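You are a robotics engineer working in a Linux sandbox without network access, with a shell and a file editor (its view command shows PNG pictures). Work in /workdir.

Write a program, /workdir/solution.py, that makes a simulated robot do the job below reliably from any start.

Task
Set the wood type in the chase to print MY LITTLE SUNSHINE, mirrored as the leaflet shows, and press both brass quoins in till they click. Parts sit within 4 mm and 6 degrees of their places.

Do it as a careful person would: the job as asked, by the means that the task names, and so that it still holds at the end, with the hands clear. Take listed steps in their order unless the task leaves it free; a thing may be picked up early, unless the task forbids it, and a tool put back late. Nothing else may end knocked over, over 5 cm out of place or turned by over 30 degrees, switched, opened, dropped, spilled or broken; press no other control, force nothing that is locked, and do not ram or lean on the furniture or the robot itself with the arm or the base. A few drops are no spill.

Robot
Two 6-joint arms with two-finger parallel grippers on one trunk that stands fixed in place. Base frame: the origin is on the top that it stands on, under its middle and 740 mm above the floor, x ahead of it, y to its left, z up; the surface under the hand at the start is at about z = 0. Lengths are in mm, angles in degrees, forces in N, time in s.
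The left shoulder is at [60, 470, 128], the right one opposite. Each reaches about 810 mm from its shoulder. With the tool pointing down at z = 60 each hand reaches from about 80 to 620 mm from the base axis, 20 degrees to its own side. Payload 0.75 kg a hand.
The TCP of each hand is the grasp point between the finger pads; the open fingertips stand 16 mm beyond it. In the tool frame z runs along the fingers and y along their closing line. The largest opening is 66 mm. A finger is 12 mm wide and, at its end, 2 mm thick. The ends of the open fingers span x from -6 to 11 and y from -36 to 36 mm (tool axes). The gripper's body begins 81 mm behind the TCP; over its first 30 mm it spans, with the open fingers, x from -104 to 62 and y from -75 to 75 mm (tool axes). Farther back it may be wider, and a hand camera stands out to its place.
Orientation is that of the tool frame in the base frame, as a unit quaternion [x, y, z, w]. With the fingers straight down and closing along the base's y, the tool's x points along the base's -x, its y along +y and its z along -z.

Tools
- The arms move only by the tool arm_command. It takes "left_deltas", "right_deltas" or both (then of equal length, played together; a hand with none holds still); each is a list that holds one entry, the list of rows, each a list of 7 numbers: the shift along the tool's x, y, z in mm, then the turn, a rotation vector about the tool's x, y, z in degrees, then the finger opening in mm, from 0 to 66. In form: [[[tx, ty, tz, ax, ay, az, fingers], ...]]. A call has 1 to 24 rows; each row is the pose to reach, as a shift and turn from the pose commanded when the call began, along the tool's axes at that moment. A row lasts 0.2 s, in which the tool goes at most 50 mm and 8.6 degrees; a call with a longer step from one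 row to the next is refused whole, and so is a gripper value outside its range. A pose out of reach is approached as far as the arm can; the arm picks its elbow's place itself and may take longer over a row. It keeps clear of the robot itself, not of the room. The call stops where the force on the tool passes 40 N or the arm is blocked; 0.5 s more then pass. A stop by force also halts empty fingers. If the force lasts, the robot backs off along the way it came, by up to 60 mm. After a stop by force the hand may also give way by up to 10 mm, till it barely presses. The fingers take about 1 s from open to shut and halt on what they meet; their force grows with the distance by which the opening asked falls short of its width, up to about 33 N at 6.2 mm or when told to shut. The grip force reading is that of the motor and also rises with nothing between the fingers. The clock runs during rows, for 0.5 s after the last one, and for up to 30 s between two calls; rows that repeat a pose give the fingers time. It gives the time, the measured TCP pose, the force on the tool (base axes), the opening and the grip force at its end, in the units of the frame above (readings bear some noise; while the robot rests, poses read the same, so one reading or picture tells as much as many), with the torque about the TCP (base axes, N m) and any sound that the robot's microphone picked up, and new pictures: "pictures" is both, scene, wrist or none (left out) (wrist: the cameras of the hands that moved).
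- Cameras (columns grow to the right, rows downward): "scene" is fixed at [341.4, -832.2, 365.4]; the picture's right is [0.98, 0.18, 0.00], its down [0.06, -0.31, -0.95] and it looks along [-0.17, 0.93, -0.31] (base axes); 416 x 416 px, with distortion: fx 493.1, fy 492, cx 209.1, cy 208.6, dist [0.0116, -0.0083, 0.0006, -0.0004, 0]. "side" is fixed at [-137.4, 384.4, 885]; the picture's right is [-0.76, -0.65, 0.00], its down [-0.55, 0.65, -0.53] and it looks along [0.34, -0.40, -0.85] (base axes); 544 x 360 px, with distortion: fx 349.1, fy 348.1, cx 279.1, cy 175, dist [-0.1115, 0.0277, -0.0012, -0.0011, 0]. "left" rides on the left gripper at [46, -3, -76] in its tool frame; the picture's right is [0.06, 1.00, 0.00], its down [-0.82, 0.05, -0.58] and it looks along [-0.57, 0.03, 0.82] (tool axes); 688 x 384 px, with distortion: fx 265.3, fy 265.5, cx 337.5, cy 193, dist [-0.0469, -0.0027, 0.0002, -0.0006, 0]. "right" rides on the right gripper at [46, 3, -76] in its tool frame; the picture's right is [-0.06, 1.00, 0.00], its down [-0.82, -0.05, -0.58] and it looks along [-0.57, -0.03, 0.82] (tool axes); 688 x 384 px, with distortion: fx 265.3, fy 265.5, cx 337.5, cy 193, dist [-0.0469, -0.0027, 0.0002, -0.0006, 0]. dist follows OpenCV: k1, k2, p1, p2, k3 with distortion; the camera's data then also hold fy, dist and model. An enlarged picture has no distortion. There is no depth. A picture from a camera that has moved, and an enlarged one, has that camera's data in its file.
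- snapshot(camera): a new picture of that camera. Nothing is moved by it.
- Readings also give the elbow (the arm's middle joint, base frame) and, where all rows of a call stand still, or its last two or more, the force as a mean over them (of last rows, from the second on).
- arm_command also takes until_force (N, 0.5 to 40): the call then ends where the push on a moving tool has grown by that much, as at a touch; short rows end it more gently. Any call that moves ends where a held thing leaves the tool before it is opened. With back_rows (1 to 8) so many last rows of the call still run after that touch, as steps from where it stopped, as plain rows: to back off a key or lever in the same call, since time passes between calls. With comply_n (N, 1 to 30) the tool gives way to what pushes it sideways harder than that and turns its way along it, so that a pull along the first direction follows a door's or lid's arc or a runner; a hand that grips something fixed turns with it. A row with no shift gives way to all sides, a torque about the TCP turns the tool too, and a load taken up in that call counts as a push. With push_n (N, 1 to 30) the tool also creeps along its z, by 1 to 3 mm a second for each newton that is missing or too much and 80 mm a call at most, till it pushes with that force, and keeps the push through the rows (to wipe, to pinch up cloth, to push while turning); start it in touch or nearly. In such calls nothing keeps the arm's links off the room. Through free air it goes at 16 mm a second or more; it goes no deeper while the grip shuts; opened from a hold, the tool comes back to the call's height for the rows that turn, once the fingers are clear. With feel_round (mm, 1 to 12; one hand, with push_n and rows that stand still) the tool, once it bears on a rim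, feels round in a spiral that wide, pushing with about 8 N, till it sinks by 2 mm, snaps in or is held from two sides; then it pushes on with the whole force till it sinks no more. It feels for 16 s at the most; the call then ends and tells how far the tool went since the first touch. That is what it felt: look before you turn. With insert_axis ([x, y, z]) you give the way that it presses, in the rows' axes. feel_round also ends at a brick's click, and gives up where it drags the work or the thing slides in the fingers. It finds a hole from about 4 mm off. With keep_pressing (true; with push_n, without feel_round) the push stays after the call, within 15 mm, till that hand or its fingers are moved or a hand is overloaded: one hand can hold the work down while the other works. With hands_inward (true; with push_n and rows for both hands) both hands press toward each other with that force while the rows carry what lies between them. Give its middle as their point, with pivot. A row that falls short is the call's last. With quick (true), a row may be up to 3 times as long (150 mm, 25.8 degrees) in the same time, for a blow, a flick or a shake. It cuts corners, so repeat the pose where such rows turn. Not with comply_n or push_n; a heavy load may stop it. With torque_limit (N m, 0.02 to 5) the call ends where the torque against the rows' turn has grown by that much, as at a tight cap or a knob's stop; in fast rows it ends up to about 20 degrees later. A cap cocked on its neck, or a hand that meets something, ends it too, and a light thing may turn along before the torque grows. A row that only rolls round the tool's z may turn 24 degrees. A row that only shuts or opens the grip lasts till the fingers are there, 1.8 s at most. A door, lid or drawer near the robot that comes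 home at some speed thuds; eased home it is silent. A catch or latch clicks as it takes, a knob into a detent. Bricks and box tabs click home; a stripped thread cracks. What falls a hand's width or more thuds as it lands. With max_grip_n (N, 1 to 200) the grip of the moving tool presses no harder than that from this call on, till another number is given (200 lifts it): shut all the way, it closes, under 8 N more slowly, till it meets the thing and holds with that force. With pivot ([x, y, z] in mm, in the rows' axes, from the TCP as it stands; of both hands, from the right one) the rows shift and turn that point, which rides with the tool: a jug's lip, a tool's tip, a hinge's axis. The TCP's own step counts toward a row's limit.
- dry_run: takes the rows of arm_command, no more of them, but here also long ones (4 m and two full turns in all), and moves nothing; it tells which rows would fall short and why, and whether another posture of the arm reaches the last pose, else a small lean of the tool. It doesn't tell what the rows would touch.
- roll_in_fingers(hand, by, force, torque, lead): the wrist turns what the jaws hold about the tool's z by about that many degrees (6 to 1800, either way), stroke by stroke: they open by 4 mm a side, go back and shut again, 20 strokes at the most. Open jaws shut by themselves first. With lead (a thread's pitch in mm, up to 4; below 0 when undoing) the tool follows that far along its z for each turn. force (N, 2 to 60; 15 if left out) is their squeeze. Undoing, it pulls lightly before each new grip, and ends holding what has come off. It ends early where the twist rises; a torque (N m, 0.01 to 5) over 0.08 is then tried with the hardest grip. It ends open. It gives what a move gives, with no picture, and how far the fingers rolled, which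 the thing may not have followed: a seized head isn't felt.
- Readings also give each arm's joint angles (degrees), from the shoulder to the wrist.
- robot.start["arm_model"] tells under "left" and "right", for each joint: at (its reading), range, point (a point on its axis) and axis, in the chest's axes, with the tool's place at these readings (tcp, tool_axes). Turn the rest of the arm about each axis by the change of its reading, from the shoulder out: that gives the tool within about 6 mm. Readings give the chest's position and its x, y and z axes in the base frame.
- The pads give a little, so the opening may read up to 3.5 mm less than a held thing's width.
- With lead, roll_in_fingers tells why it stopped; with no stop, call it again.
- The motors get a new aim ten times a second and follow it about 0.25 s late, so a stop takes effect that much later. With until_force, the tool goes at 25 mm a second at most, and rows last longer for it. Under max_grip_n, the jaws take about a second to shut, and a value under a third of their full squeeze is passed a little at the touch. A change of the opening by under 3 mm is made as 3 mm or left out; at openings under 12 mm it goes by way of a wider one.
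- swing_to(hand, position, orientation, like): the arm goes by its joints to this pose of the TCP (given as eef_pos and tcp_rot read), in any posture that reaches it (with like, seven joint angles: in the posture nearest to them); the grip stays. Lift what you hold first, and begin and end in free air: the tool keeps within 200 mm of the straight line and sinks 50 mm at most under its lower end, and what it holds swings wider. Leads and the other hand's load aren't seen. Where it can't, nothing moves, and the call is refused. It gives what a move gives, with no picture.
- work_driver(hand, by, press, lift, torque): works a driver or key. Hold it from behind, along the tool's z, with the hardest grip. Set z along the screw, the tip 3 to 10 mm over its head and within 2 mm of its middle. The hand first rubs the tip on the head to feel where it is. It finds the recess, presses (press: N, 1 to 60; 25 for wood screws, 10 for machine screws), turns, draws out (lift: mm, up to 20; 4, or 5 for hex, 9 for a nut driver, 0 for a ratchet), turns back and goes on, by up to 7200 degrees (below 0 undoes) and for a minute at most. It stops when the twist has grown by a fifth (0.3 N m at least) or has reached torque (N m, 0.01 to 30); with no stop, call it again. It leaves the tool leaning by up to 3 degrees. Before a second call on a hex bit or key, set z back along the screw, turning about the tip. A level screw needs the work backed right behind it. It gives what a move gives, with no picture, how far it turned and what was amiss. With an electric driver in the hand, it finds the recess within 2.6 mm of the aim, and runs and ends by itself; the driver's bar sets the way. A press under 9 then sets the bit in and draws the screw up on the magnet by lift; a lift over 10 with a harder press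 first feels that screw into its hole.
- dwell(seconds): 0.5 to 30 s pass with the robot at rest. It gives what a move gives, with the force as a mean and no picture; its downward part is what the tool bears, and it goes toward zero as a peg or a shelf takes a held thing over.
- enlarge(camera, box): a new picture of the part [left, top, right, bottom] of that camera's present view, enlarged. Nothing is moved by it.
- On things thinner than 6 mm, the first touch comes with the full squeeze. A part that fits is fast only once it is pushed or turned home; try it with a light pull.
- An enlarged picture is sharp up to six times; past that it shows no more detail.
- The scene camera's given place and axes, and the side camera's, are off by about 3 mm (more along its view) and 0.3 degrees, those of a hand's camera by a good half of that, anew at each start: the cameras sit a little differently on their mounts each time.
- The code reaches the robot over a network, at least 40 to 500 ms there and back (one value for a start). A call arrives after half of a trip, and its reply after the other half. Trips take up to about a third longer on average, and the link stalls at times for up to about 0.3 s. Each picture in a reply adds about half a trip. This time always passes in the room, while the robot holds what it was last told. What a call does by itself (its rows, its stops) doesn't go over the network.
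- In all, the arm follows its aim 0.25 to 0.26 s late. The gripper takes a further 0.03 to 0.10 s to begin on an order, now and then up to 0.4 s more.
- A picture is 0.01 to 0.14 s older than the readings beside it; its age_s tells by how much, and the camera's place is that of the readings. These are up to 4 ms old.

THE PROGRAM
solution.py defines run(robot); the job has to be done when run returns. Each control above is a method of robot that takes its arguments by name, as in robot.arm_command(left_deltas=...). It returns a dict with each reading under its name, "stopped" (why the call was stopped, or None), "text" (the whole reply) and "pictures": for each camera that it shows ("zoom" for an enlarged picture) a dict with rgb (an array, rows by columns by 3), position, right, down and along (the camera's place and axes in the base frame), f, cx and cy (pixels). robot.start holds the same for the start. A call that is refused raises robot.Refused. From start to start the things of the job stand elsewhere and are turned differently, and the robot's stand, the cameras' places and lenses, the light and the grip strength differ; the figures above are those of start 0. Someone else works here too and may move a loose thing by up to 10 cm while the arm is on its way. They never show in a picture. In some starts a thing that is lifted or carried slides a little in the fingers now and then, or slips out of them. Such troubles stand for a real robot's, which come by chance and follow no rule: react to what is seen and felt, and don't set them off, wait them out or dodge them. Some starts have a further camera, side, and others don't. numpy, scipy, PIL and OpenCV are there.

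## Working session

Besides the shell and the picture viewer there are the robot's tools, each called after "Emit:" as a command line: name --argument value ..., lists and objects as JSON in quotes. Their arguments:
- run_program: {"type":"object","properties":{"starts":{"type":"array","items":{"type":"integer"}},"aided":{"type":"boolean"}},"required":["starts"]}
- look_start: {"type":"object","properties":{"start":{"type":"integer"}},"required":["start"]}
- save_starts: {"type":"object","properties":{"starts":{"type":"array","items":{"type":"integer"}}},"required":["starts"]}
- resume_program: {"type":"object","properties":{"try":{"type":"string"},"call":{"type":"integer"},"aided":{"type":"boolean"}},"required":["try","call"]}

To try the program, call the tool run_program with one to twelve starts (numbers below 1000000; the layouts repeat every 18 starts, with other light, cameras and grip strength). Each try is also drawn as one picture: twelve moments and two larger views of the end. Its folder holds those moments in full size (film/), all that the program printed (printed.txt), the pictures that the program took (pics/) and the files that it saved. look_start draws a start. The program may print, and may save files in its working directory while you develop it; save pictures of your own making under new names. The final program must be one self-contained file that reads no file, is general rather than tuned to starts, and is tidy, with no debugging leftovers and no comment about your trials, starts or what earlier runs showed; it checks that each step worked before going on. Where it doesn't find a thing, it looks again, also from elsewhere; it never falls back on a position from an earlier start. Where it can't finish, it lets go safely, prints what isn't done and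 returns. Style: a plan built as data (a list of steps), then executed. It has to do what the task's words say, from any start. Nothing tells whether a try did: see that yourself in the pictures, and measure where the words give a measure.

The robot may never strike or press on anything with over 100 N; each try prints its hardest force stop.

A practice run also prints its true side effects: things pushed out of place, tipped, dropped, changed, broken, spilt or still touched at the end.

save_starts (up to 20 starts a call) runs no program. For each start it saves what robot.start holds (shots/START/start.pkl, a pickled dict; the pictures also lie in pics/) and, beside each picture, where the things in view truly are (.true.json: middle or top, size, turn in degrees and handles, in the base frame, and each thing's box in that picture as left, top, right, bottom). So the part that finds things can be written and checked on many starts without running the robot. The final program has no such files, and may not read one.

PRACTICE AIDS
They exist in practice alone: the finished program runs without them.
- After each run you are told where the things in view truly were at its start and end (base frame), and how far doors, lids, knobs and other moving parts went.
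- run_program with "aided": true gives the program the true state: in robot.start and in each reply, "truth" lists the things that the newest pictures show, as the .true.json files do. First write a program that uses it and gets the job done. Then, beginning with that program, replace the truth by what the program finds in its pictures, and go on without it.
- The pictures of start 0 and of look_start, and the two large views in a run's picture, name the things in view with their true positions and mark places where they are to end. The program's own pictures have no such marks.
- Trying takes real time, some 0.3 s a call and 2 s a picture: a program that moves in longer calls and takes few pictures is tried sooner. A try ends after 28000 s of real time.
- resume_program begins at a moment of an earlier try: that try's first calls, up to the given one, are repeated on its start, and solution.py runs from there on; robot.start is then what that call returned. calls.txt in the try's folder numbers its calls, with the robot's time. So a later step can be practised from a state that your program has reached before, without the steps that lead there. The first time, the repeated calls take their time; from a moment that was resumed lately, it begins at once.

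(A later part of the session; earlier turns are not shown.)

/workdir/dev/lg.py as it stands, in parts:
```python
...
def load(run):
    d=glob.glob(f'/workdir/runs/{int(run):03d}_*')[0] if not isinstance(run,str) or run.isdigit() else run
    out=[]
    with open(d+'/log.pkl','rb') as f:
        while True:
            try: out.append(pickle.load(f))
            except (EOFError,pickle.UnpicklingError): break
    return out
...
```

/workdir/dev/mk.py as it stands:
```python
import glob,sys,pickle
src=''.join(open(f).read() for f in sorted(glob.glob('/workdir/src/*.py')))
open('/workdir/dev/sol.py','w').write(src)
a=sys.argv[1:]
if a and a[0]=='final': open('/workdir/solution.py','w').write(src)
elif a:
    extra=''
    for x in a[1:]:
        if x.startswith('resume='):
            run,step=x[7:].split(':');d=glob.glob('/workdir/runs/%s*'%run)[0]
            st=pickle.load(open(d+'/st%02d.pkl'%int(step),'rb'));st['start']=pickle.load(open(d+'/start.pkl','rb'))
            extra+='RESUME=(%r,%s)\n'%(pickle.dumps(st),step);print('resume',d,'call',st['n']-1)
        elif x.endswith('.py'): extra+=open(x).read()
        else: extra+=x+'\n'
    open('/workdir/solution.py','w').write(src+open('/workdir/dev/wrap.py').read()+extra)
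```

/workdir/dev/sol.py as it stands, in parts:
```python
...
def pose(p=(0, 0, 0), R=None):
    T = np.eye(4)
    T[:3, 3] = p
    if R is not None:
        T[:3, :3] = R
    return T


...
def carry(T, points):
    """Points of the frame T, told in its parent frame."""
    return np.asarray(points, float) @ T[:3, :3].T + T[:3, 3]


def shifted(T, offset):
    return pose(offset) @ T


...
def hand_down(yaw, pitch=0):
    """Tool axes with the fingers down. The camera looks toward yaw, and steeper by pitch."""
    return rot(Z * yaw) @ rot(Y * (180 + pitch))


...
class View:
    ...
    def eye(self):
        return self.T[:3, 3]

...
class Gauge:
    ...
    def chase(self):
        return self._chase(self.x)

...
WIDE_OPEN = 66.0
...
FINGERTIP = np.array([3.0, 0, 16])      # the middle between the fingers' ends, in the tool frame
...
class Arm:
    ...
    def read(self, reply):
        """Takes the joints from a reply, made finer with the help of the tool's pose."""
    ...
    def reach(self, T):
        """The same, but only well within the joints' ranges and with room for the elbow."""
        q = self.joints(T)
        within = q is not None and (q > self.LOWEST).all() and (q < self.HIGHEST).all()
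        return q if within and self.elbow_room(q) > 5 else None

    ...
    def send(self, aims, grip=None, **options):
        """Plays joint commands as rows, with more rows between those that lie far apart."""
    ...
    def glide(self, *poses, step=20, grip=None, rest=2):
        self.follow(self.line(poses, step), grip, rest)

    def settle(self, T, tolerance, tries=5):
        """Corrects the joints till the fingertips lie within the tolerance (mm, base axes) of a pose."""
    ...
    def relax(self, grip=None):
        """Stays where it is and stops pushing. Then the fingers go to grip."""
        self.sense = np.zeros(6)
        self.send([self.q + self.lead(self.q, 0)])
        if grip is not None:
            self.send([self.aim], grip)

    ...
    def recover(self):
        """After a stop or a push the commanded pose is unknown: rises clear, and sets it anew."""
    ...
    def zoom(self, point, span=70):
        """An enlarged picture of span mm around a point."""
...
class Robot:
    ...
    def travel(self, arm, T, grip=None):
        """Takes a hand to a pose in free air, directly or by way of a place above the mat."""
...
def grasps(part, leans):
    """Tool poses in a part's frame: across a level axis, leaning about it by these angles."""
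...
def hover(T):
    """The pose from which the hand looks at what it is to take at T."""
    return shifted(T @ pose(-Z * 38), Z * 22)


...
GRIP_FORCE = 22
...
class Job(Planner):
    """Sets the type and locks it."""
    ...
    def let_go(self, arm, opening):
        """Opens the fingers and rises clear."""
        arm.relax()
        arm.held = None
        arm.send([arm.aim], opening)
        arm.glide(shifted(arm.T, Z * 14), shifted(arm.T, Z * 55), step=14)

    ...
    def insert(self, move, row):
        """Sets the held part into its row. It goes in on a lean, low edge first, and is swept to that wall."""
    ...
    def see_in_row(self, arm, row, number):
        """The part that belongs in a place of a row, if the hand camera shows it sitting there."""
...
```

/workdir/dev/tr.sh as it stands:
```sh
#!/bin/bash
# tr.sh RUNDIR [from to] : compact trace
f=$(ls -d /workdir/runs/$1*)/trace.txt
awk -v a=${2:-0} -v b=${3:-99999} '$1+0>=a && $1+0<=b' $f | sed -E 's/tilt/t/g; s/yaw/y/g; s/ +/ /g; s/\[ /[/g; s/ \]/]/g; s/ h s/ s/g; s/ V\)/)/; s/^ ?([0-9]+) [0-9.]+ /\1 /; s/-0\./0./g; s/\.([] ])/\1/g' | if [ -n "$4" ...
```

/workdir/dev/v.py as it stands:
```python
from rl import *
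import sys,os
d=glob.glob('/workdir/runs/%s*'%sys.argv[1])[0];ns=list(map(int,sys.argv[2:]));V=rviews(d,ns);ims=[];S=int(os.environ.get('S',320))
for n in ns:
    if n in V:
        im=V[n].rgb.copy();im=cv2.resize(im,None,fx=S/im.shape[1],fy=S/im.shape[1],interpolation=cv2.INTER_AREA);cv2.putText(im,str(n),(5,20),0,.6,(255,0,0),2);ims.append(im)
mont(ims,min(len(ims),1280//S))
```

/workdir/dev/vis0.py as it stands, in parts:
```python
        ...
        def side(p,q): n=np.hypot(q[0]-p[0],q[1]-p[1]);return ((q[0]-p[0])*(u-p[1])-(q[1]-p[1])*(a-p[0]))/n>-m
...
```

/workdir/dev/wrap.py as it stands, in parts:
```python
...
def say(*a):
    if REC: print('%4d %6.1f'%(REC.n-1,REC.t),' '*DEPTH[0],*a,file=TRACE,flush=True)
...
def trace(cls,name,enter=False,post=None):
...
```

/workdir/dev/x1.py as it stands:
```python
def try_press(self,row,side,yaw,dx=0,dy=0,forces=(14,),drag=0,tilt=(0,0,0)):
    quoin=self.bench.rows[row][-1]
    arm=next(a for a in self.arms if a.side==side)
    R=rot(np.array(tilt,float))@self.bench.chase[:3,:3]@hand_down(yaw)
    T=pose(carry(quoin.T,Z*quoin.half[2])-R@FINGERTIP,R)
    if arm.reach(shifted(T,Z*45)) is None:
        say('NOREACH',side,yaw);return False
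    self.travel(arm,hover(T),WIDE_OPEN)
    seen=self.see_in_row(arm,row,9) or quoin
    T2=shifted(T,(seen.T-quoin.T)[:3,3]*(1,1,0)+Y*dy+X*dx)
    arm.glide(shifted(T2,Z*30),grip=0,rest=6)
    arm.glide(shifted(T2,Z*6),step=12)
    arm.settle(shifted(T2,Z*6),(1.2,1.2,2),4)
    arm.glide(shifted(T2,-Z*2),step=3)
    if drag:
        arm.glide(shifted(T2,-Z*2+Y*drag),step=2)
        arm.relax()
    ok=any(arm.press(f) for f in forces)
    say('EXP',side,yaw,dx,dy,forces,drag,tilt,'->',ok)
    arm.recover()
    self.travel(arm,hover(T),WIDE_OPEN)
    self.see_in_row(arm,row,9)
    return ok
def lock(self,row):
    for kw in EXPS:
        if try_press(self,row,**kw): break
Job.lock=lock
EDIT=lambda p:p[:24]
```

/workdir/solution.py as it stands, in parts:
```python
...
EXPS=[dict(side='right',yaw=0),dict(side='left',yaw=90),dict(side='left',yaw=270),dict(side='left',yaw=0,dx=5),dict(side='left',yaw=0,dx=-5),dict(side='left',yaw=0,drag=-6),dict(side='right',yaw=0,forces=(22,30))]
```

```bash
cd /workdir; cat >> dev/x1.py <<'E'
def nudge(self,row,dy):
    quoin=self.bench.rows[row][-1];arm=self.arms[1]
    g=min((g for g in grasps(quoin,[0]) if abs(g[1,1])>.5 and arm.reach(quoin.T@g) is not None),key=lambda g:abs(arm.reach(quoin.T@g)-arm.q).max())
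    self.travel(arm,hover(quoin.T@g),WIDE_OPEN)
    seen=self.see_in_row(arm,row,9) or quoin
    T=shifted(quoin.T@g,(seen.T-quoin.T)[:3,3]*(1,1,0))
    arm.glide(shifted(T,Z*18),grip=32);arm.settle(shifted(T,Z*18),(1.5,1.5,4),2);arm.glide(T,step=8);arm.settle(T,1.2,3);arm.relax()
    arm.send([arm.aim]*2,0,max_grip_n=GRIP_FORCE)
    arm.glide(shifted(T,Y*dy+Z),step=2)
    self.let_go(arm,32)
    return False
def lock(self,row):
    for kw in EXPS:
        if (nudge(self,row,kw) if isinstance(kw,(int,float)) else try_press(self,row,**kw)): break
Job.lock=lock
E
python dev/mk.py dev resume=016_start24:23 dev/x1.py "EXPS=[-5,dict(side='left',yaw=0),dict(side='right',yaw=0),dict(side='left',yaw=270),5,dict(side='left',yaw=0),dict(side='right',yaw=0),dict(side='left',yaw=270)]"
```

```text
resume /workdir/runs/016_start24 call 682
```

Emit:
resume_program --try "016_start24" --call 682

```text
start 24: the program ran to its end; ended at 1246 s after 97 calls; force stops 0; side effects: none; picture: runs/019_start24/film.png
truly, at the start (base frame, mm): letter m type block middle [192.0, -315.0, 19.0], turned 1.0 degrees; letter y type block middle [356.0, 5.0, 19.0], turned 59.0 degrees; blank spacing block middle [7.0, -99.0, 10.0], turned -84.0 degrees; letter l type block middle [268.0, 317.0, 19.0], turned -36.0 degrees; letter i type block middle [243.0, 359.0, 12.0], turned -155.0 degrees; letter t type block middle [326.0, -269.0, 19.0], turned 145.0 degrees; letter t type block middle [420.0, 201.0, 19.0], turned 93.0 degrees; letter l type block middle [206.0, 132.0, 19.0], turned -81.0 degrees; letter e type block middle [423.0, -31.0, 19.0], turned 26.0 degrees; letter s type block middle [422.0, -86.0, 19.0], turned 168.0 degrees; letter u type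 block middle [178.0, 247.0, 19.0], turned 25.0 degrees; letter n type block middle [241.0, -360.0, 12.0], turned 144.0 degrees; letter s type block middle [383.0, -39.0, 19.0], turned 51.0 degrees; letter h type block middle [398.0, 337.0, 19.0], turned -72.0 degrees; letter i type block middle [430.0, 135.0, 19.0], turned -4.0 degrees; letter n type block middle [267.0, -134.0, 19.0], turned 94.0 degrees
truly, at the end (base frame, mm): letter m type block middle [275.0, -90.0, 22.0], turned -90.0 degrees; letter y type block middle [275.0, -71.0, 22.0], turned -90.0 degrees; blank spacing block middle [275.0, -55.0, 20.0], turned -90.0 degrees; letter l type block middle [275.0, 17.0, 22.0], turned -90.0 degrees; letter i type block middle [227.0, -14.0, 22.0], turned -90.0 degrees; letter t type block middle [275.0, -14.0, 22.0], turned -90.0 degrees; letter t type block middle [275.0, 2.0, 22.0], turned -90.0 degrees; letter l type block middle [275.0, -41.0, 22.0], turned -90.0 degrees; letter e type block middle [274.0, 31.0, 22.0], turned -90.0 degrees; letter s type block middle [227.0, -44.0, 22.0], turned -90.0 degrees; letter u type block middle [227.0, -77.0, 22.0], turned -90.0 degrees; letter n type block middle [227.0, 1.0, 22.0], turned 90.0 degrees; letter s type block middle [227.0, -92.0, 22.0], turned 90.0 degrees; letter h type block middle [227.0, -28.0, 22.0], turned 90.0 degrees; letter i type block middle [275.0, -28.0, 22.0], turned -90.0 degrees; letter n type block middle [227.0, -60.0, 22.0], turned -90.0 degrees
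All steps are done.
```

```bash
cd /workdir; grep -E 'EXP|NOREACH|press|see_in_row|TEXT' runs/019_start24/trace.txt | cut -c1-170
```

```text
 682 1070.9  === step 23 press the quoin of row 1 in wall 0
 686 1081.2   see_in_row left 0 9 -> <quoin [274.2  46.8  19.4] tilt0 yaw1 h s0.77 m0.95>  
 697 1097.0   see_in_row left 0 9 -> <quoin [274.5  46.8  20. ] tilt0 yaw1 h s0.70 m0.96>  
 701 1106.2   press 14 -> False tip[274.5  45.5  29. ] F[4.2, -8.0, 18.8] 
 701 1106.2   EXP left 0 0 0 (14,) 0 (0, 0, 0) -> False
 706 1112.6   see_in_row left 0 9 -> <quoin [274.1  46.9  20.1] tilt0 yaw1 h s0.63 m0.96>  
 709 1120.7   see_in_row right 0 9 -> <quoin [274.6  47.1  20. ] tilt0 yaw1 h s0.59 m0.97>  
 715 1132.2   press 14 -> False tip[274.2  46.9  29.3] F[3.3, 6.9, 18.3] 
 715 1132.2   EXP right 0 0 0 (14,) 0 (0, 0, 0) -> False
 720 1138.6   see_in_row right 0 9 -> <quoin [275.5  47.3  20. ] tilt0 yaw1 h s0.57 m0.97>  
 723 1146.9   see_in_row left 0 9 -> <quoin [275.   47.   19.3] tilt0 yaw1 h s0.82 m0.95>  
 727 1156.1   press 14 -> False tip[275.5  46.6  29. ] F[3.3, -5.7, 19.4] 
 727 1156.1   EXP left 270 0 0 (14,) 0 (0, 0, 0) -> False
 732 1162.7   see_in_row left 0 9 -> <quoin [274.7  46.3  19.3] tilt0 yaw0 h s0.82 m0.95>  
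 734 1164.6   see_in_row left 0 9 -> <quoin [275.   46.3  19.4] tilt0 yaw1 h s0.82 m0.95>  
 745 1181.0   see_in_row left 0 9 -> <quoin [274.   48.1  20.2] tilt0 yaw3 h s0.71 m0.96>  
 750 1191.6   press 14 -> False tip[274.2  46.7  28.9] F[1.6, -4.9, 17.8] 
 750 1191.6   EXP left 0 0 0 (14,) 0 (0, 0, 0) -> False
 755 1198.0   see_in_row left 0 9 -> <quoin [274.   48.4  20.3] tilt0 yaw2 h s0.65 m0.96>  
 758 1206.1   see_in_row right 0 9 -> <quoin [274.2  48.2  20.2] tilt0 yaw2 h s0.65 m0.96>  
 762 1215.3   press 14 -> False tip[274.1  49.7  28.9] F[-0.8, -2.2, 16.5] 
 762 1215.3   EXP right 0 0 0 (14,) 0 (0, 0, 0) -> False
 767 1221.7   see_in_row right 0 9 -> <quoin [274.8  48.7  20.2] tilt0 yaw-0 h s0.67 m0.96>  
 770 1230.0   see_in_row left 0 9 -> <quoin [274.9  47.8  19.4] tilt0 yaw-0 h s0.80 m0.95>  
 774 1239.2   press 14 -> False tip[275.2  46.6  29. ] F[0.0, -3.7, 18.6] 
 774 1239.2   EXP left 270 0 0 (14,) 0 (0, 0, 0) -> False
 779 1245.5   see_in_row left 0 9 -> <quoin [274.7  47.5  19.4] tilt0 yaw1 h s0.80 m0.95>  
```

```bash
cd /workdir; dev/tr.sh 019 686 697 1;  dev/tr.sh 019 734 745 1; S=420 python dev/v.py 019 697 706 745 755 709 758
```

```text
686 see_in_row left 0 9 -> <quoin [274.2 46.8 19.4] t0 y1 s0.77 m0.95> 
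687 glide T[274.2 44.3 57.1] -> None off[0.3 0.3 -4.1] F[3.1 -5.3 5.1] w32.0 
688 settle T[274.2 44.3 57.1] (1.5 1.5 4) 2 -> True off[0.8 1 -1.9] 
689 glide T[274.2 44.3 39.1] -> None off[0.2 0.2 -1.1] F[1.8 -4.6 4.7] w32.0 
689 settle T[274.2 44.3 39.1] 1.2 3 -> True off[0.2 0.2 -1.1] 
692 glide T[274.2 39.3 40.1] -> None off[0.2 4.5 -1.9] F[-7.8 17.6 3.8] w21.1 
692 let_go left 32
695 glide T[274.5 44 52.3] T[274.5 44 93.3] -> None off[0.9 0.9 0] F[-1.2 1.2 -9.5] w32.0 
697 see_in_row left 0 9 -> <quoin [274.5 46.8 20] t0 y1 s0.70 m0.96> 
734 see_in_row left 0 9 -> <quoin [275 46.3 19.4] t0 y1 s0.82 m0.95> 
735 glide T[275 43.8 57.1] -> None off[0.9 1.3 -3] F[0.5 -2.9 5.2] w31.4 
735 settle T[275 43.8 57.1] (1.5 1.5 4) 2 -> True off[0.9 1.3 -3] 
736 glide T[275 43.8 39.1] -> None off[0.3 0.8 -2.3] F[1.9 -4.3 6.5] w31.4 
737 settle T[275 43.8 39.1] 1.2 3 -> True off[0.2 0 1] 
740 glide T[275 48.8 40.1] -> None off[-1.3 -3.7 0.6] F[10.7 -26.2 -3.3] w21.1 
740 let_go left 32
743 glide T[274 45.5 55.1] T[274 45.5 96.1] -> None off[0.6 0.3 0.7] F[0.6 2.8 -9.7] w32.0 
745 see_in_row left 0 9 -> <quoin [274 48.1 20.2] t0 y3 s0.71 m0.96> 
```

View /workdir/dev/a.png

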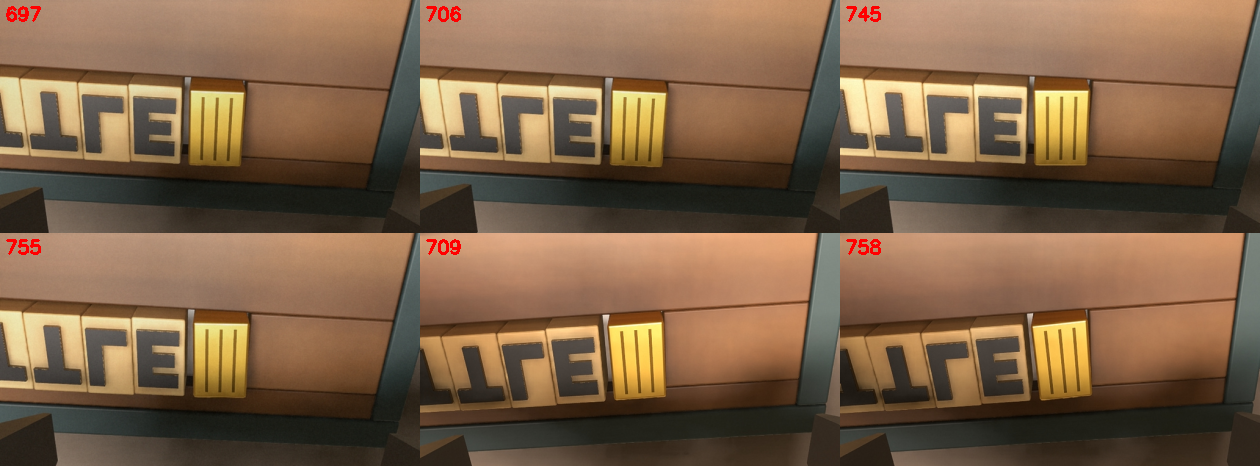

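```bash
cd /workdir/dev; cat > p1.py <<'E'
from rl import *
import re
np.set_printoptions(precision=1)
for d in ['015_start21','016_start24','016_start28','017_start24','018_start24','019_start24']:
    d='/workdir/runs/'+d;L=load(d);st=pickle.load(open(d+'/start.pkl','rb'));print(d)
    for p in st['pictures'].values(): p['rgb']=np.zeros((384,688,3),np.uint8)
    class R: start=st
    j=Job(R);s=pickle.load(open(sorted(glob.glob(d+'/st2*.pkl'))[-1],'rb'))['job']
    for a,x in zip(j.arms,s['arms']): a.errors=x['errors']
    seen={int(m[1]):np.array(m[2].split(),float) for l in open(d+'/trace.txt') if (m:=re.match(r'\s*(\d+)\s+\S+\s+see_in_row .*<quoin \[([^\]]*)\]',l))}
    prev=None
    for e in L:
        if e['name']!='arm_command':continue
        if 'push_n' in e['kw']:
            a=j.arms['left_deltas' in e['kw']];out=[];c=seen[max(k for k in seen if k<e['n'])]
            for r in (prev['r'],e['r']):
                a.read(r);T=a.T
                out.append('tip%s lean%s'%(carry(T,FINGERTIP)-c*(1,1,0),np.degrees(T[:2,2])))
            print(e['n'],a.side[0],e['kw']['push_n'],e['r'].get('heard') or '----','toolx',T[:2,0].round(),out[0],'->',out[1],'dt%.1f'%(e['r']['t']-prev['r']['t']))
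        prev=e
E
python p1.py; python - <<'E'
import sys;sys.path.insert(0,'/workdir/dev')
from lg import *
for d,ns in (('018_start24',(704,716)),):
    for e in load('/workdir/runs/'+d):
        if e['n'] in ns and e['name']=='arm_command': print(e['r']['text'])
E
```

```text
/workdir/runs/015_start21
708 l 14 snap toolx [-1. -0.] tip[48.  -6.5 28.9] lean[-0.2 -0.1] -> tip[47.8 -7.4 27.4] lean[-0.1 -0.4] dt3.8
718 l 14 snap toolx [-1. -0.] tip[-0.5  1.1 28.9] lean[0.1 0.1] -> tip[ 0.  -0.8 27.8] lean[ 0.1 -0.5] dt3.8
/workdir/runs/016_start24
691 l 14 ---- toolx [-1. -0.] tip[-0.2  0.7 29.7] lean[-0.1  0.2] -> tip[ 0.1 -1.9 29.1] lean[ 0.2 -0.5] dt3.8
692 l 22 ---- toolx [-1. -0.] tip[ 0.1 -1.9 29.1] lean[ 0.2 -0.5] -> tip[ 0.3 -2.8 29.2] lean[ 0.4 -0.9] dt3.8
693 l 28 ---- toolx [-1. -0.] tip[ 0.3 -2.8 29.2] lean[ 0.4 -0.9] -> tip[ 0.5 -3.7 29.5] lean[ 0.7 -1.4] dt3.7
694 l 30 ---- toolx [-1. -0.] tip[ 0.5 -3.7 29.5] lean[ 0.7 -1.4] -> tip[ 0.7 -4.2 29.5] lean[ 0.8 -1.6] dt3.8
704 l 14 ---- toolx [-1. -0.] tip[ 1.1 -1.1 29.4] lean[-0.1  0. ] -> tip[ 1.  -3.1 29.2] lean[ 0.3 -0.6] dt3.8
705 l 22 ---- toolx [-1. -0.] tip[ 1.  -3.1 29.2] lean[ 0.3 -0.6] -> tip[ 1.4 -3.8 29.1] lean[ 0.5 -1.1] dt3.8
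706 l 28 ---- toolx [-1. -0.] tip[ 1.4 -3.8 29.1] lean[ 0.5 -1.1] -> tip[ 1.8 -5.2 29.3] lean[ 0.8 -1.6] dt3.8
707 l 30 ---- toolx [-1. -0.] tip[ 1.8 -5.2 29.3] lean[ 0.8 -1.6] -> tip[ 1.8 -5.7 29.2] lean[ 0.9 -1.8] dt3.7
717 l 14 ---- toolx [-1.  0.] tip[-0.  -1.1 29.2] lean[-0.  0.] -> tip[ 0.1 -2.7 29. ] lean[ 0.2 -0.6] dt3.8
718 l 22 ---- toolx [-1.  0.] tip[ 0.1 -2.7 29. ] lean[ 0.2 -0.6] -> tip[ 0.6 -3.9 29.1] lean[ 0.4 -1.1] dt3.8
719 l 28 ---- toolx [-1.  0.] tip[ 0.6 -3.9 29.1] lean[ 0.4 -1.1] -> tip[ 0.7 -4.8 29.3] lean[ 0.7 -1.6] dt3.7
720 l 30 ---- toolx [-1.  0.] tip[ 0.7 -4.8 29.3] lean[ 0.7 -1.6] -> tip[ 1.2 -5.6 29.2] lean[ 0.8 -1.9] dt3.8
/workdir/runs/016_start28
1274 l 14 ---- toolx [-1.  0.] tip[-0.5 -0.4 29.4] lean[ 0.1 -0.3] -> tip[-0.5 -1.9 29. ] lean[ 0.3 -0.8] dt3.7
1275 l 22 ---- toolx [-1.  0.] tip[-0.5 -1.9 29. ] lean[ 0.3 -0.8] -> tip[-0.2 -3.2 29.5] lean[ 0.6 -1.4] dt3.8
1276 l 28 ---- toolx [-1.  0.] tip[-0.2 -3.2 29.5] lean[ 0.6 -1.4] -> tip[ 0.1 -4.2 29.3] lean[ 0.9 -1.9] dt3.8
1277 l 30 ---- toolx [-1.  0.] tip[ 0.1 -4.2 29.3] lean[ 0.9 -1.9] -> tip[ 0.4 -4.8 29.3] lean[ 1.  -2.1] dt3.8
1287 l 14 snap toolx [-1. -0.] tip[-0.7  1.2 29.5] lean[-0.1  0.1] -> tip[-0.6  0.3 28.6] lean[ 0.1 -0.4] dt3.7
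1297 l 14 snap toolx [-1. -0.] tip[-0.6 -0.  29.6] lean[-0.1  0. ] -> tip[-0.7  0.1 28.5] lean[-0.  -0.2] dt3.7
/workdir/runs/017_start24
692 l 14 ---- toolx [-1.  0.] tip[ 0.4 -1.  29.3] lean[-0. -0.] -> tip[ 0.4 -3.  29.2] lean[ 0.1 -0.8] dt3.9
704 l 14 ---- toolx [-1. -0.] tip[-0.8  2.2 29.4] lean[-0.1  0.1] -> tip[-0.6  1.4 29.3] lean[-0.  -0.4] dt3.9
718 l 14 snap toolx [-1. -0.] tip[-0.8 -0.1 29.6] lean[-0.  0.] -> tip[-0.5 -0.7 28.7] lean[ 0.  -0.3] dt3.9
/workdir/runs/018_start24
692 r 14 ---- toolx [-1.  0.] tip[-0.1 -0.2 29.4] lean[-0.1 -0. ] -> tip[ 0.3  0.9 29.4] lean[0.2 0.7] dt3.7
704 l 14 ---- toolx [ 0. -1.] tip[-0.3  0.1 29.4] lean[-0.1  0.1] -> tip[ 0.5 -0.6 29.3] lean[ 0.3 -0.4] dt3.7
716 l 14 snap toolx [-0.  1.] tip[-0.2  0.6 29.6] lean[-0.   0.1] -> tip[ 0.3  0.2 28.5] lean[ 0.2 -0.2] dt3.8
/workdir/runs/019_start24
701 l 14 ---- toolx [-1.  0.] tip[ 0.   0.4 29.3] lean[-0.1  0.2] -> tip[ 0.  -1.3 29. ] lean[ 0.1 -0.4] dt3.7
715 r 14 ---- toolx [-1.  0.] tip[-0.9 -1.1 29.6] lean[-0.1 -0.1] -> tip[-0.4 -0.2 29.3] lean[0.1 0.5] dt3.7
727 l 14 ---- toolx [0. 1.] tip[-0.2  0.1 29.6] lean[ 0.1 -0.1] -> tip[ 0.5 -0.4 29. ] lean[ 0.4 -0.5] dt3.8
750 l 14 ---- toolx [-1. -0.] tip[ 0.1  0.3 29.3] lean[-0.  0.] -> tip[ 0.2 -1.4 28.9] lean[ 0.2 -0.4] dt3.8
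762 r 14 ---- toolx [-1. -0.] tip[-0.8 -0.6 29.5] lean[-0.  -0.2] -> tip[-0.1  1.5 28.9] lean[0.2 0.8] dt3.8
774 l 14 ---- toolx [-0.  1.] tip[-0.4 -0.8 29.4] lean[0.1 0.1] -> tip[ 0.3 -1.2 29. ] lean[ 0.4 -0.2] dt3.8
t: 1114.9
left_eef_pos: [275.9, 45.6, 48.0]
left_tcp_rot: [-0.686, 0.726, -0.019, 0.031]
left_ft_force: [1.7, -2.8, 18.5]
left_mean force: [1.79, -4.64, 18.39]
left_torque: [0.36, 0.35, 0.08]
left_grip_width: 0.0
left_finger_force: 14.9
left_joint angles: [64.8, 28.6, 0.0, 84.1, -4.4, 66.4, 153.2]
left_elbow: [144.0, 292.9, 363.1]
right_eef_pos: [235.8, -369.3, 227.9]
right_tcp_rot: [0.027, 1.0, 0.009, -0.007]
right_ft_force: [5.3, 1.5, 1.6]
right_mean force: [4.57, 3.32, 0.74]
right_torque: [0.07, -0.15, 0.0]
right_grip_width: 65.9
right_finger_force: 0.0
right_joint angles: [28.6, -29.7, 0.0, 117.9, 1.2, 92.0, 31.7]
right_elbow: [-25.1, -515.8, 418.1]
left joints allow a turn about the tool's z of: [320.0, -20.0]
chest position: [0.1, -0.1, 127.9]
chest axes: [[1.0, 0.0, 0.0002], [0.0, 1.0, 0.0], [-0.0002, 0.0, 1.0]]
t: 1137.5
left_eef_pos: [276.3, 40.5, 47.2]
left_tcp_rot: [0.725, 0.688, 0.032, 0.018]
left_ft_force: [-0.8, -1.4, 18.5]
left_mean force: [0.91, -2.99, 18.4]
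left_torque: [0.52, 0.32, 0.11]
left_grip_width: 0.0
left_finger_force: 11.7
left_joint angles: [65.0, 29.7, 0.0, 82.4, -4.5, 67.3, -26.2]
left_elbow: [145.3, 288.1, 358.8]
right_eef_pos: [235.0, -369.6, 228.1]
right_tcp_rot: [0.027, 1.0, 0.009, -0.006]
right_ft_force: [2.8, 1.7, -0.5]
right_mean force: [2.44, 1.67, 0.0]
right_torque: [0.0, -0.06, -0.05]
right_grip_width: 65.9
right_finger_force: 0.1
right_joint angles: [28.6, -29.9, 0.0, 118.0, 1.3, 92.0, 31.7]
right_elbow: [-26.0, -517.0, 418.0]
left joints allow a turn about the tool's z of: [140.0, -200.0]
chest position: [0.1, -0.1, 127.9]
chest axes: [[1.0, 0.0, 0.0002], [0.0, 1.0, 0.0], [-0.0002, 0.0, 1.0]]
heard: snap
```

```bash
cd /workdir; cat > dev/x1.py <<'E'
def wig(arm,force,rows,tag):
    before=arm.clicks
    r=arm.robot.arm_command(**{f"{arm.side}_deltas":[[[*map(float,w),arm.grip] for w in rows]]},push_n=force,pivot=[3,0,16])
    arm.read(r)
    say('WIG',tag,force,'tip',carry(arm.T,FINGERTIP).round(1),'lean',np.degrees(arm.T[:2,2]).round(1),'F',r[arm.side+'_ft_force'],r['stopped'],arm.clicks>before)
    return arm.clicks>before
def there_and_back(i,a):
    return [np.eye(6)[i]*a*s for s in (.5,1,1,1,.5,0,-.5,-1,-1,-1,-.5,0,0)]
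def try_press(self,row,side,yaw,moves,grip=0):
    quoin=self.bench.rows[row][-1]
    arm=next(a for a in self.arms if a.side==side)
    R=self.bench.chase[:3,:3]@hand_down(yaw)
    T=pose(carry(quoin.T,Z*quoin.half[2])-R@FINGERTIP,R)
    self.travel(arm,hover(T),WIDE_OPEN)
    seen=self.see_in_row(arm,row,9) or quoin
    T2=shifted(T,(seen.T-quoin.T)[:3,3]*(1,1,0))
    arm.glide(shifted(T2,Z*30),grip=grip,rest=6)
    arm.glide(shifted(T2,Z*6),step=12)
    arm.settle(shifted(T2,Z*6),(1.2,1.2,2),4)
    arm.glide(shifted(T2,-Z*2),step=3)
    ok=False
    for f,i,a in moves:
        ok=wig(arm,f,there_and_back(i,a),(i,a))
        arm.zoom(quoin.T[:3,3]+Z*8,40)
        if ok: break
    say('EXP',side,yaw,grip,'->',ok)
    arm.recover()
    return ok
def lock(self,row):
    for kw in EXPS:
        if try_press(self,row,**kw): break
Job.lock=lock
EDIT=lambda p:p[:25]
E
python dev/mk.py dev resume=016_start24:23 dev/x1.py "EXPS=[dict(side='left',yaw=0,moves=[(14,0,0),(14,0,0),(14,5,3),(14,4,1.5),(14,3,1.5),(14,0,2),(14,1,2),(6,0,0),(14,0,0),(22,4,1.5),(22,3,1.5)]),dict(side='left',yaw=0,grip=8,moves=[(14,0,0),(22,0,0)])]"
```

```text
resume /workdir/runs/016_start24 call 682
```

Emit:
resume_program --try "016_start24" --call 682

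```text
start 24: the program ran to its end; ended at 1130 s after 35 calls; force stops 0; side effects: none; picture: runs/020_start24/film.png
truly, at the start (base frame, mm): letter m type block middle [192.0, -315.0, 19.0], turned 1.0 degrees; letter y type block middle [356.0, 5.0, 19.0], turned 59.0 degrees; blank spacing block middle [7.0, -99.0, 10.0], turned -84.0 degrees; letter l type block middle [268.0, 317.0, 19.0], turned -36.0 degrees; letter i type block middle [243.0, 359.0, 12.0], turned -155.0 degrees; letter t type block middle [326.0, -269.0, 19.0], turned 145.0 degrees; letter t type block middle [420.0, 201.0, 19.0], turned 93.0 degrees; letter l type block middle [206.0, 132.0, 19.0], turned -81.0 degrees; letter e type block middle [423.0, -31.0, 19.0], turned 26.0 degrees; letter s type block middle [422.0, -86.0, 19.0], turned 168.0 degrees; letter u type block middle [178.0, 247.0, 19.0], turned 25.0 degrees; letter n type block middle [241.0, -360.0, 12.0], turned 144.0 degrees; letter s type block middle [383.0, -39.0, 19.0], turned 51.0 degrees; letter h type block middle [398.0, 337.0, 19.0], turned -72.0 degrees; letter i type block middle [430.0, 135.0, 19.0], turned -4.0 degrees; letter n type block middle [267.0, -134.0, 19.0], turned 94.0 degrees
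truly, at the end (base frame, mm): letter m type block middle [275.0, -92.0, 22.0], turned -90.0 degrees; letter y type block middle [275.0, -73.0, 22.0], turned -90.0 degrees; blank spacing block middle [275.0, -57.0, 20.0], turned -90.0 degrees; letter l type block middle [276.0, 15.0, 22.0], turned -90.0 degrees; letter i type block middle [227.0, -15.0, 22.0], turned -90.0 degrees; letter t type block middle [275.0, -16.0, 22.0], turned -90.0 degrees; letter t type block middle [275.0, 0.0, 22.0], turned -90.0 degrees; letter l type block middle [275.0, -43.0, 22.0], turned -90.0 degrees; letter e type block middle [275.0, 29.0, 22.0], turned -90.0 degrees; letter s type block middle [227.0, -46.0, 22.0], turned -90.0 degrees; letter u type block middle [227.0, -78.0, 22.0], turned -90.0 degrees; letter n type block middle [227.0, -1.0, 22.0], turned 90.0 degrees; letter s type block middle [227.0, -94.0, 22.0], turned 90.0 degrees; letter h type block middle [227.0, -30.0, 22.0], turned 90.0 degrees; letter i type block middle [275.0, -30.0, 22.0], turned -90.0 degrees; letter n type block middle [227.0, -62.0, 22.0], turned -90.0 degrees
All steps are done.
```

```bash
cd /workdir; grep -E 'EXP|NOREACH|WIG|see_in_row|TEXT' runs/020_start24/trace.txt | cut -c1-170
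```

```text
 686 1081.1   see_in_row left 0 9 -> <quoin [274.   47.3  20.1] tilt0 yaw1 h s0.67 m0.96>  
 693 1093.5   WIG (0, 0) 14 tip [274.2  45.5  28.7] lean [-0.1 -0.4] F [1.3, -7.0, 19.4] None False
 695 1096.8   WIG (0, 0) 14 tip [274.3  45.6  28.7] lean [-0.1 -0.5] F [-0.7, -6.0, 18.5] None False
 697 1100.1   WIG (5, 3) 14 tip [274.5  44.8  29.3] lean [ 0.2 -0.8] F [-2.3, 1.1, 16.8] None False
 699 1103.4   WIG (4, 1.5) 14 tip [274.5  46.9  29.6] lean [ 0.5 -0.7] F [-8.5, 14.9, 13.7] None False
 701 1106.8   WIG (3, 1.5) 14 tip [274.8  44.1  29.2] lean [ 0.6 -1. ] F [0.7, -6.8, 28.3] None False
 703 1110.1   TEXT ['heard: snap']
 703 1110.1   WIG (0, 2) 14 tip [274.8  45.7  28.4] lean [ 0.5 -0.8] F [-1.3, -0.5, 22.3] None True
 704 1110.1   EXP left 0 0 -> True
 709 1116.8   see_in_row left 1 9 -> <quoin [227.1  53.2  20.3] tilt0 yaw0 h s0.69 m0.94>  
 713 1125.4   TEXT ['heard: snap']
 713 1125.4   WIG (0, 0) 14 tip [226.9  51.7  28.5] lean [ 0.  -0.4] F [-0.3, -4.9, 18.0] None True
 714 1125.4   EXP left 0 0 -> True
```

```bash
cd /workdir; S=420 python dev/v.py 020 694 696 698 700 702 704
```

```text
(no output)
```

View /workdir/dev/a.png

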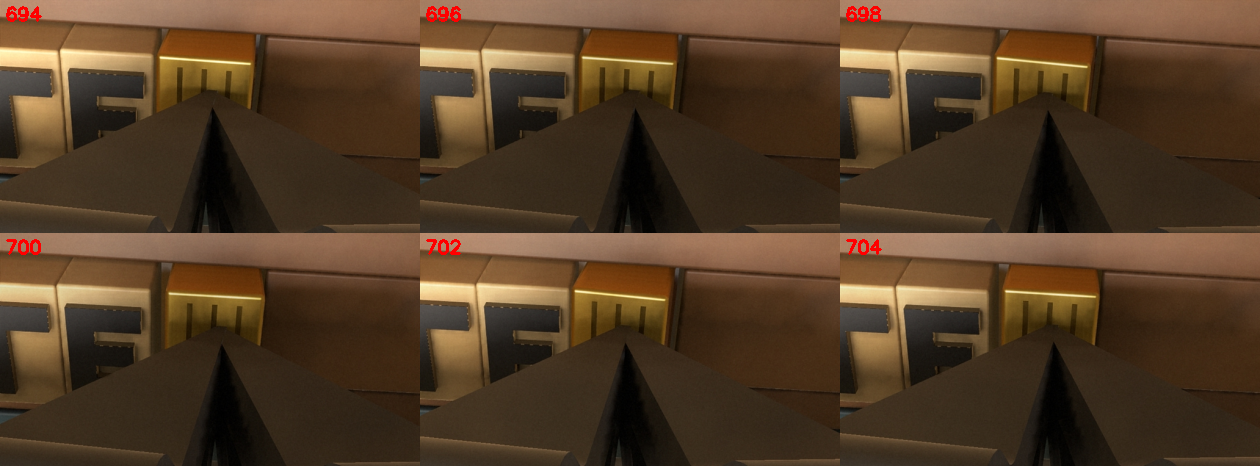

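```bash
cd /workdir; python dev/mk.py dev resume=016_start24:23 dev/x1.py "EXPS=[dict(side='left',yaw=90,grip=12,moves=[(14,0,0),(20,0,0),(26,0,0),(20,0,1.5),(20,1,1.5)])]" >/dev/null
```

```text
(no output)
```

Emit:
resume_program --try "016_start24" --call 682

```text
start 24: the program ran to its end; ended at 1118 s after 26 calls; force stops 0; side effects: none; picture: runs/021_start24/film.png
truly, at the start (base frame, mm): letter m type block middle [192.0, -315.0, 19.0], turned 1.0 degrees; letter y type block middle [356.0, 5.0, 19.0], turned 59.0 degrees; blank spacing block middle [7.0, -99.0, 10.0], turned -84.0 degrees; letter l type block middle [268.0, 317.0, 19.0], turned -36.0 degrees; letter i type block middle [243.0, 359.0, 12.0], turned -155.0 degrees; letter t type block middle [326.0, -269.0, 19.0], turned 145.0 degrees; letter t type block middle [420.0, 201.0, 19.0], turned 93.0 degrees; letter l type block middle [206.0, 132.0, 19.0], turned -81.0 degrees; letter e type block middle [423.0, -31.0, 19.0], turned 26.0 degrees; letter s type block middle [422.0, -86.0, 19.0], turned 168.0 degrees; letter u type block middle [178.0, 247.0, 19.0], turned 25.0 degrees; letter n type block middle [241.0, -360.0, 12.0], turned 144.0 degrees; letter s type block middle [383.0, -39.0, 19.0], turned 51.0 degrees; letter h type block middle [398.0, 337.0, 19.0], turned -72.0 degrees; letter i type block middle [430.0, 135.0, 19.0], turned -4.0 degrees; letter n type block middle [267.0, -134.0, 19.0], turned 94.0 degrees
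truly, at the end (base frame, mm): letter m type block middle [274.0, -92.0, 22.0], turned -90.0 degrees; letter y type block middle [274.0, -73.0, 22.0], turned -90.0 degrees; blank spacing block middle [274.0, -57.0, 20.0], turned -90.0 degrees; letter l type block middle [275.0, 15.0, 22.0], turned -90.0 degrees; letter i type block middle [227.0, -15.0, 22.0], turned -90.0 degrees; letter t type block middle [275.0, -16.0, 22.0], turned -90.0 degrees; letter t type block middle [275.0, 0.0, 22.0], turned -90.0 degrees; letter l type block middle [275.0, -43.0, 22.0], turned -90.0 degrees; letter e type block middle [275.0, 29.0, 22.0], turned -90.0 degrees; letter s type block middle [226.0, -46.0, 22.0], turned -90.0 degrees; letter u type block middle [227.0, -78.0, 22.0], turned -90.0 degrees; letter n type block middle [227.0, -1.0, 22.0], turned 90.0 degrees; letter s type block middle [226.0, -94.0, 22.0], turned 90.0 degrees; letter h type block middle [227.0, -30.0, 22.0], turned 90.0 degrees; letter i type block middle [275.0, -30.0, 22.0], turned -90.0 degrees; letter n type block middle [226.0, -62.0, 22.0], turned -90.0 degrees
All steps are done.
```

```bash
cd /workdir; grep -E 'EXP|NOREACH|WIG|see_in_row|TEXT' runs/021_start24/trace.txt | cut -c1-170; S=420 python dev/v.py 021 $(seq 688 720)
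```

```text
 686 1083.2   see_in_row left 0 9 -> <quoin [274.2  46.2  20.1] tilt0 yaw1 h s0.91 m0.96>  
 691 1093.0   WIG (0, 0) 14 tip [274.1  45.   29.2] lean [ 0.2 -0.4] F [2.0, -4.0, 18.0] None False
 693 1096.3   TEXT ['heard: snap']
 693 1096.3   WIG (0, 0) 20 tip [274.7  44.2  28.1] lean [ 0.4 -1. ] F [0.6, -2.2, 25.2] None True
 694 1096.3   EXP left 90 12 -> True
 699 1103.0   see_in_row left 1 9 -> <quoin [226.7  52.6  20.1] tilt0 yaw-0 h s0.97 m0.96>  
 704 1112.8   TEXT ['heard: snap']
 704 1112.8   WIG (0, 0) 14 tip [227.7  51.7  28.7] lean [ 0.1 -0.2] F [1.1, -4.2, 19.6] None True
 705 1112.8   EXP left 90 12 -> True
```

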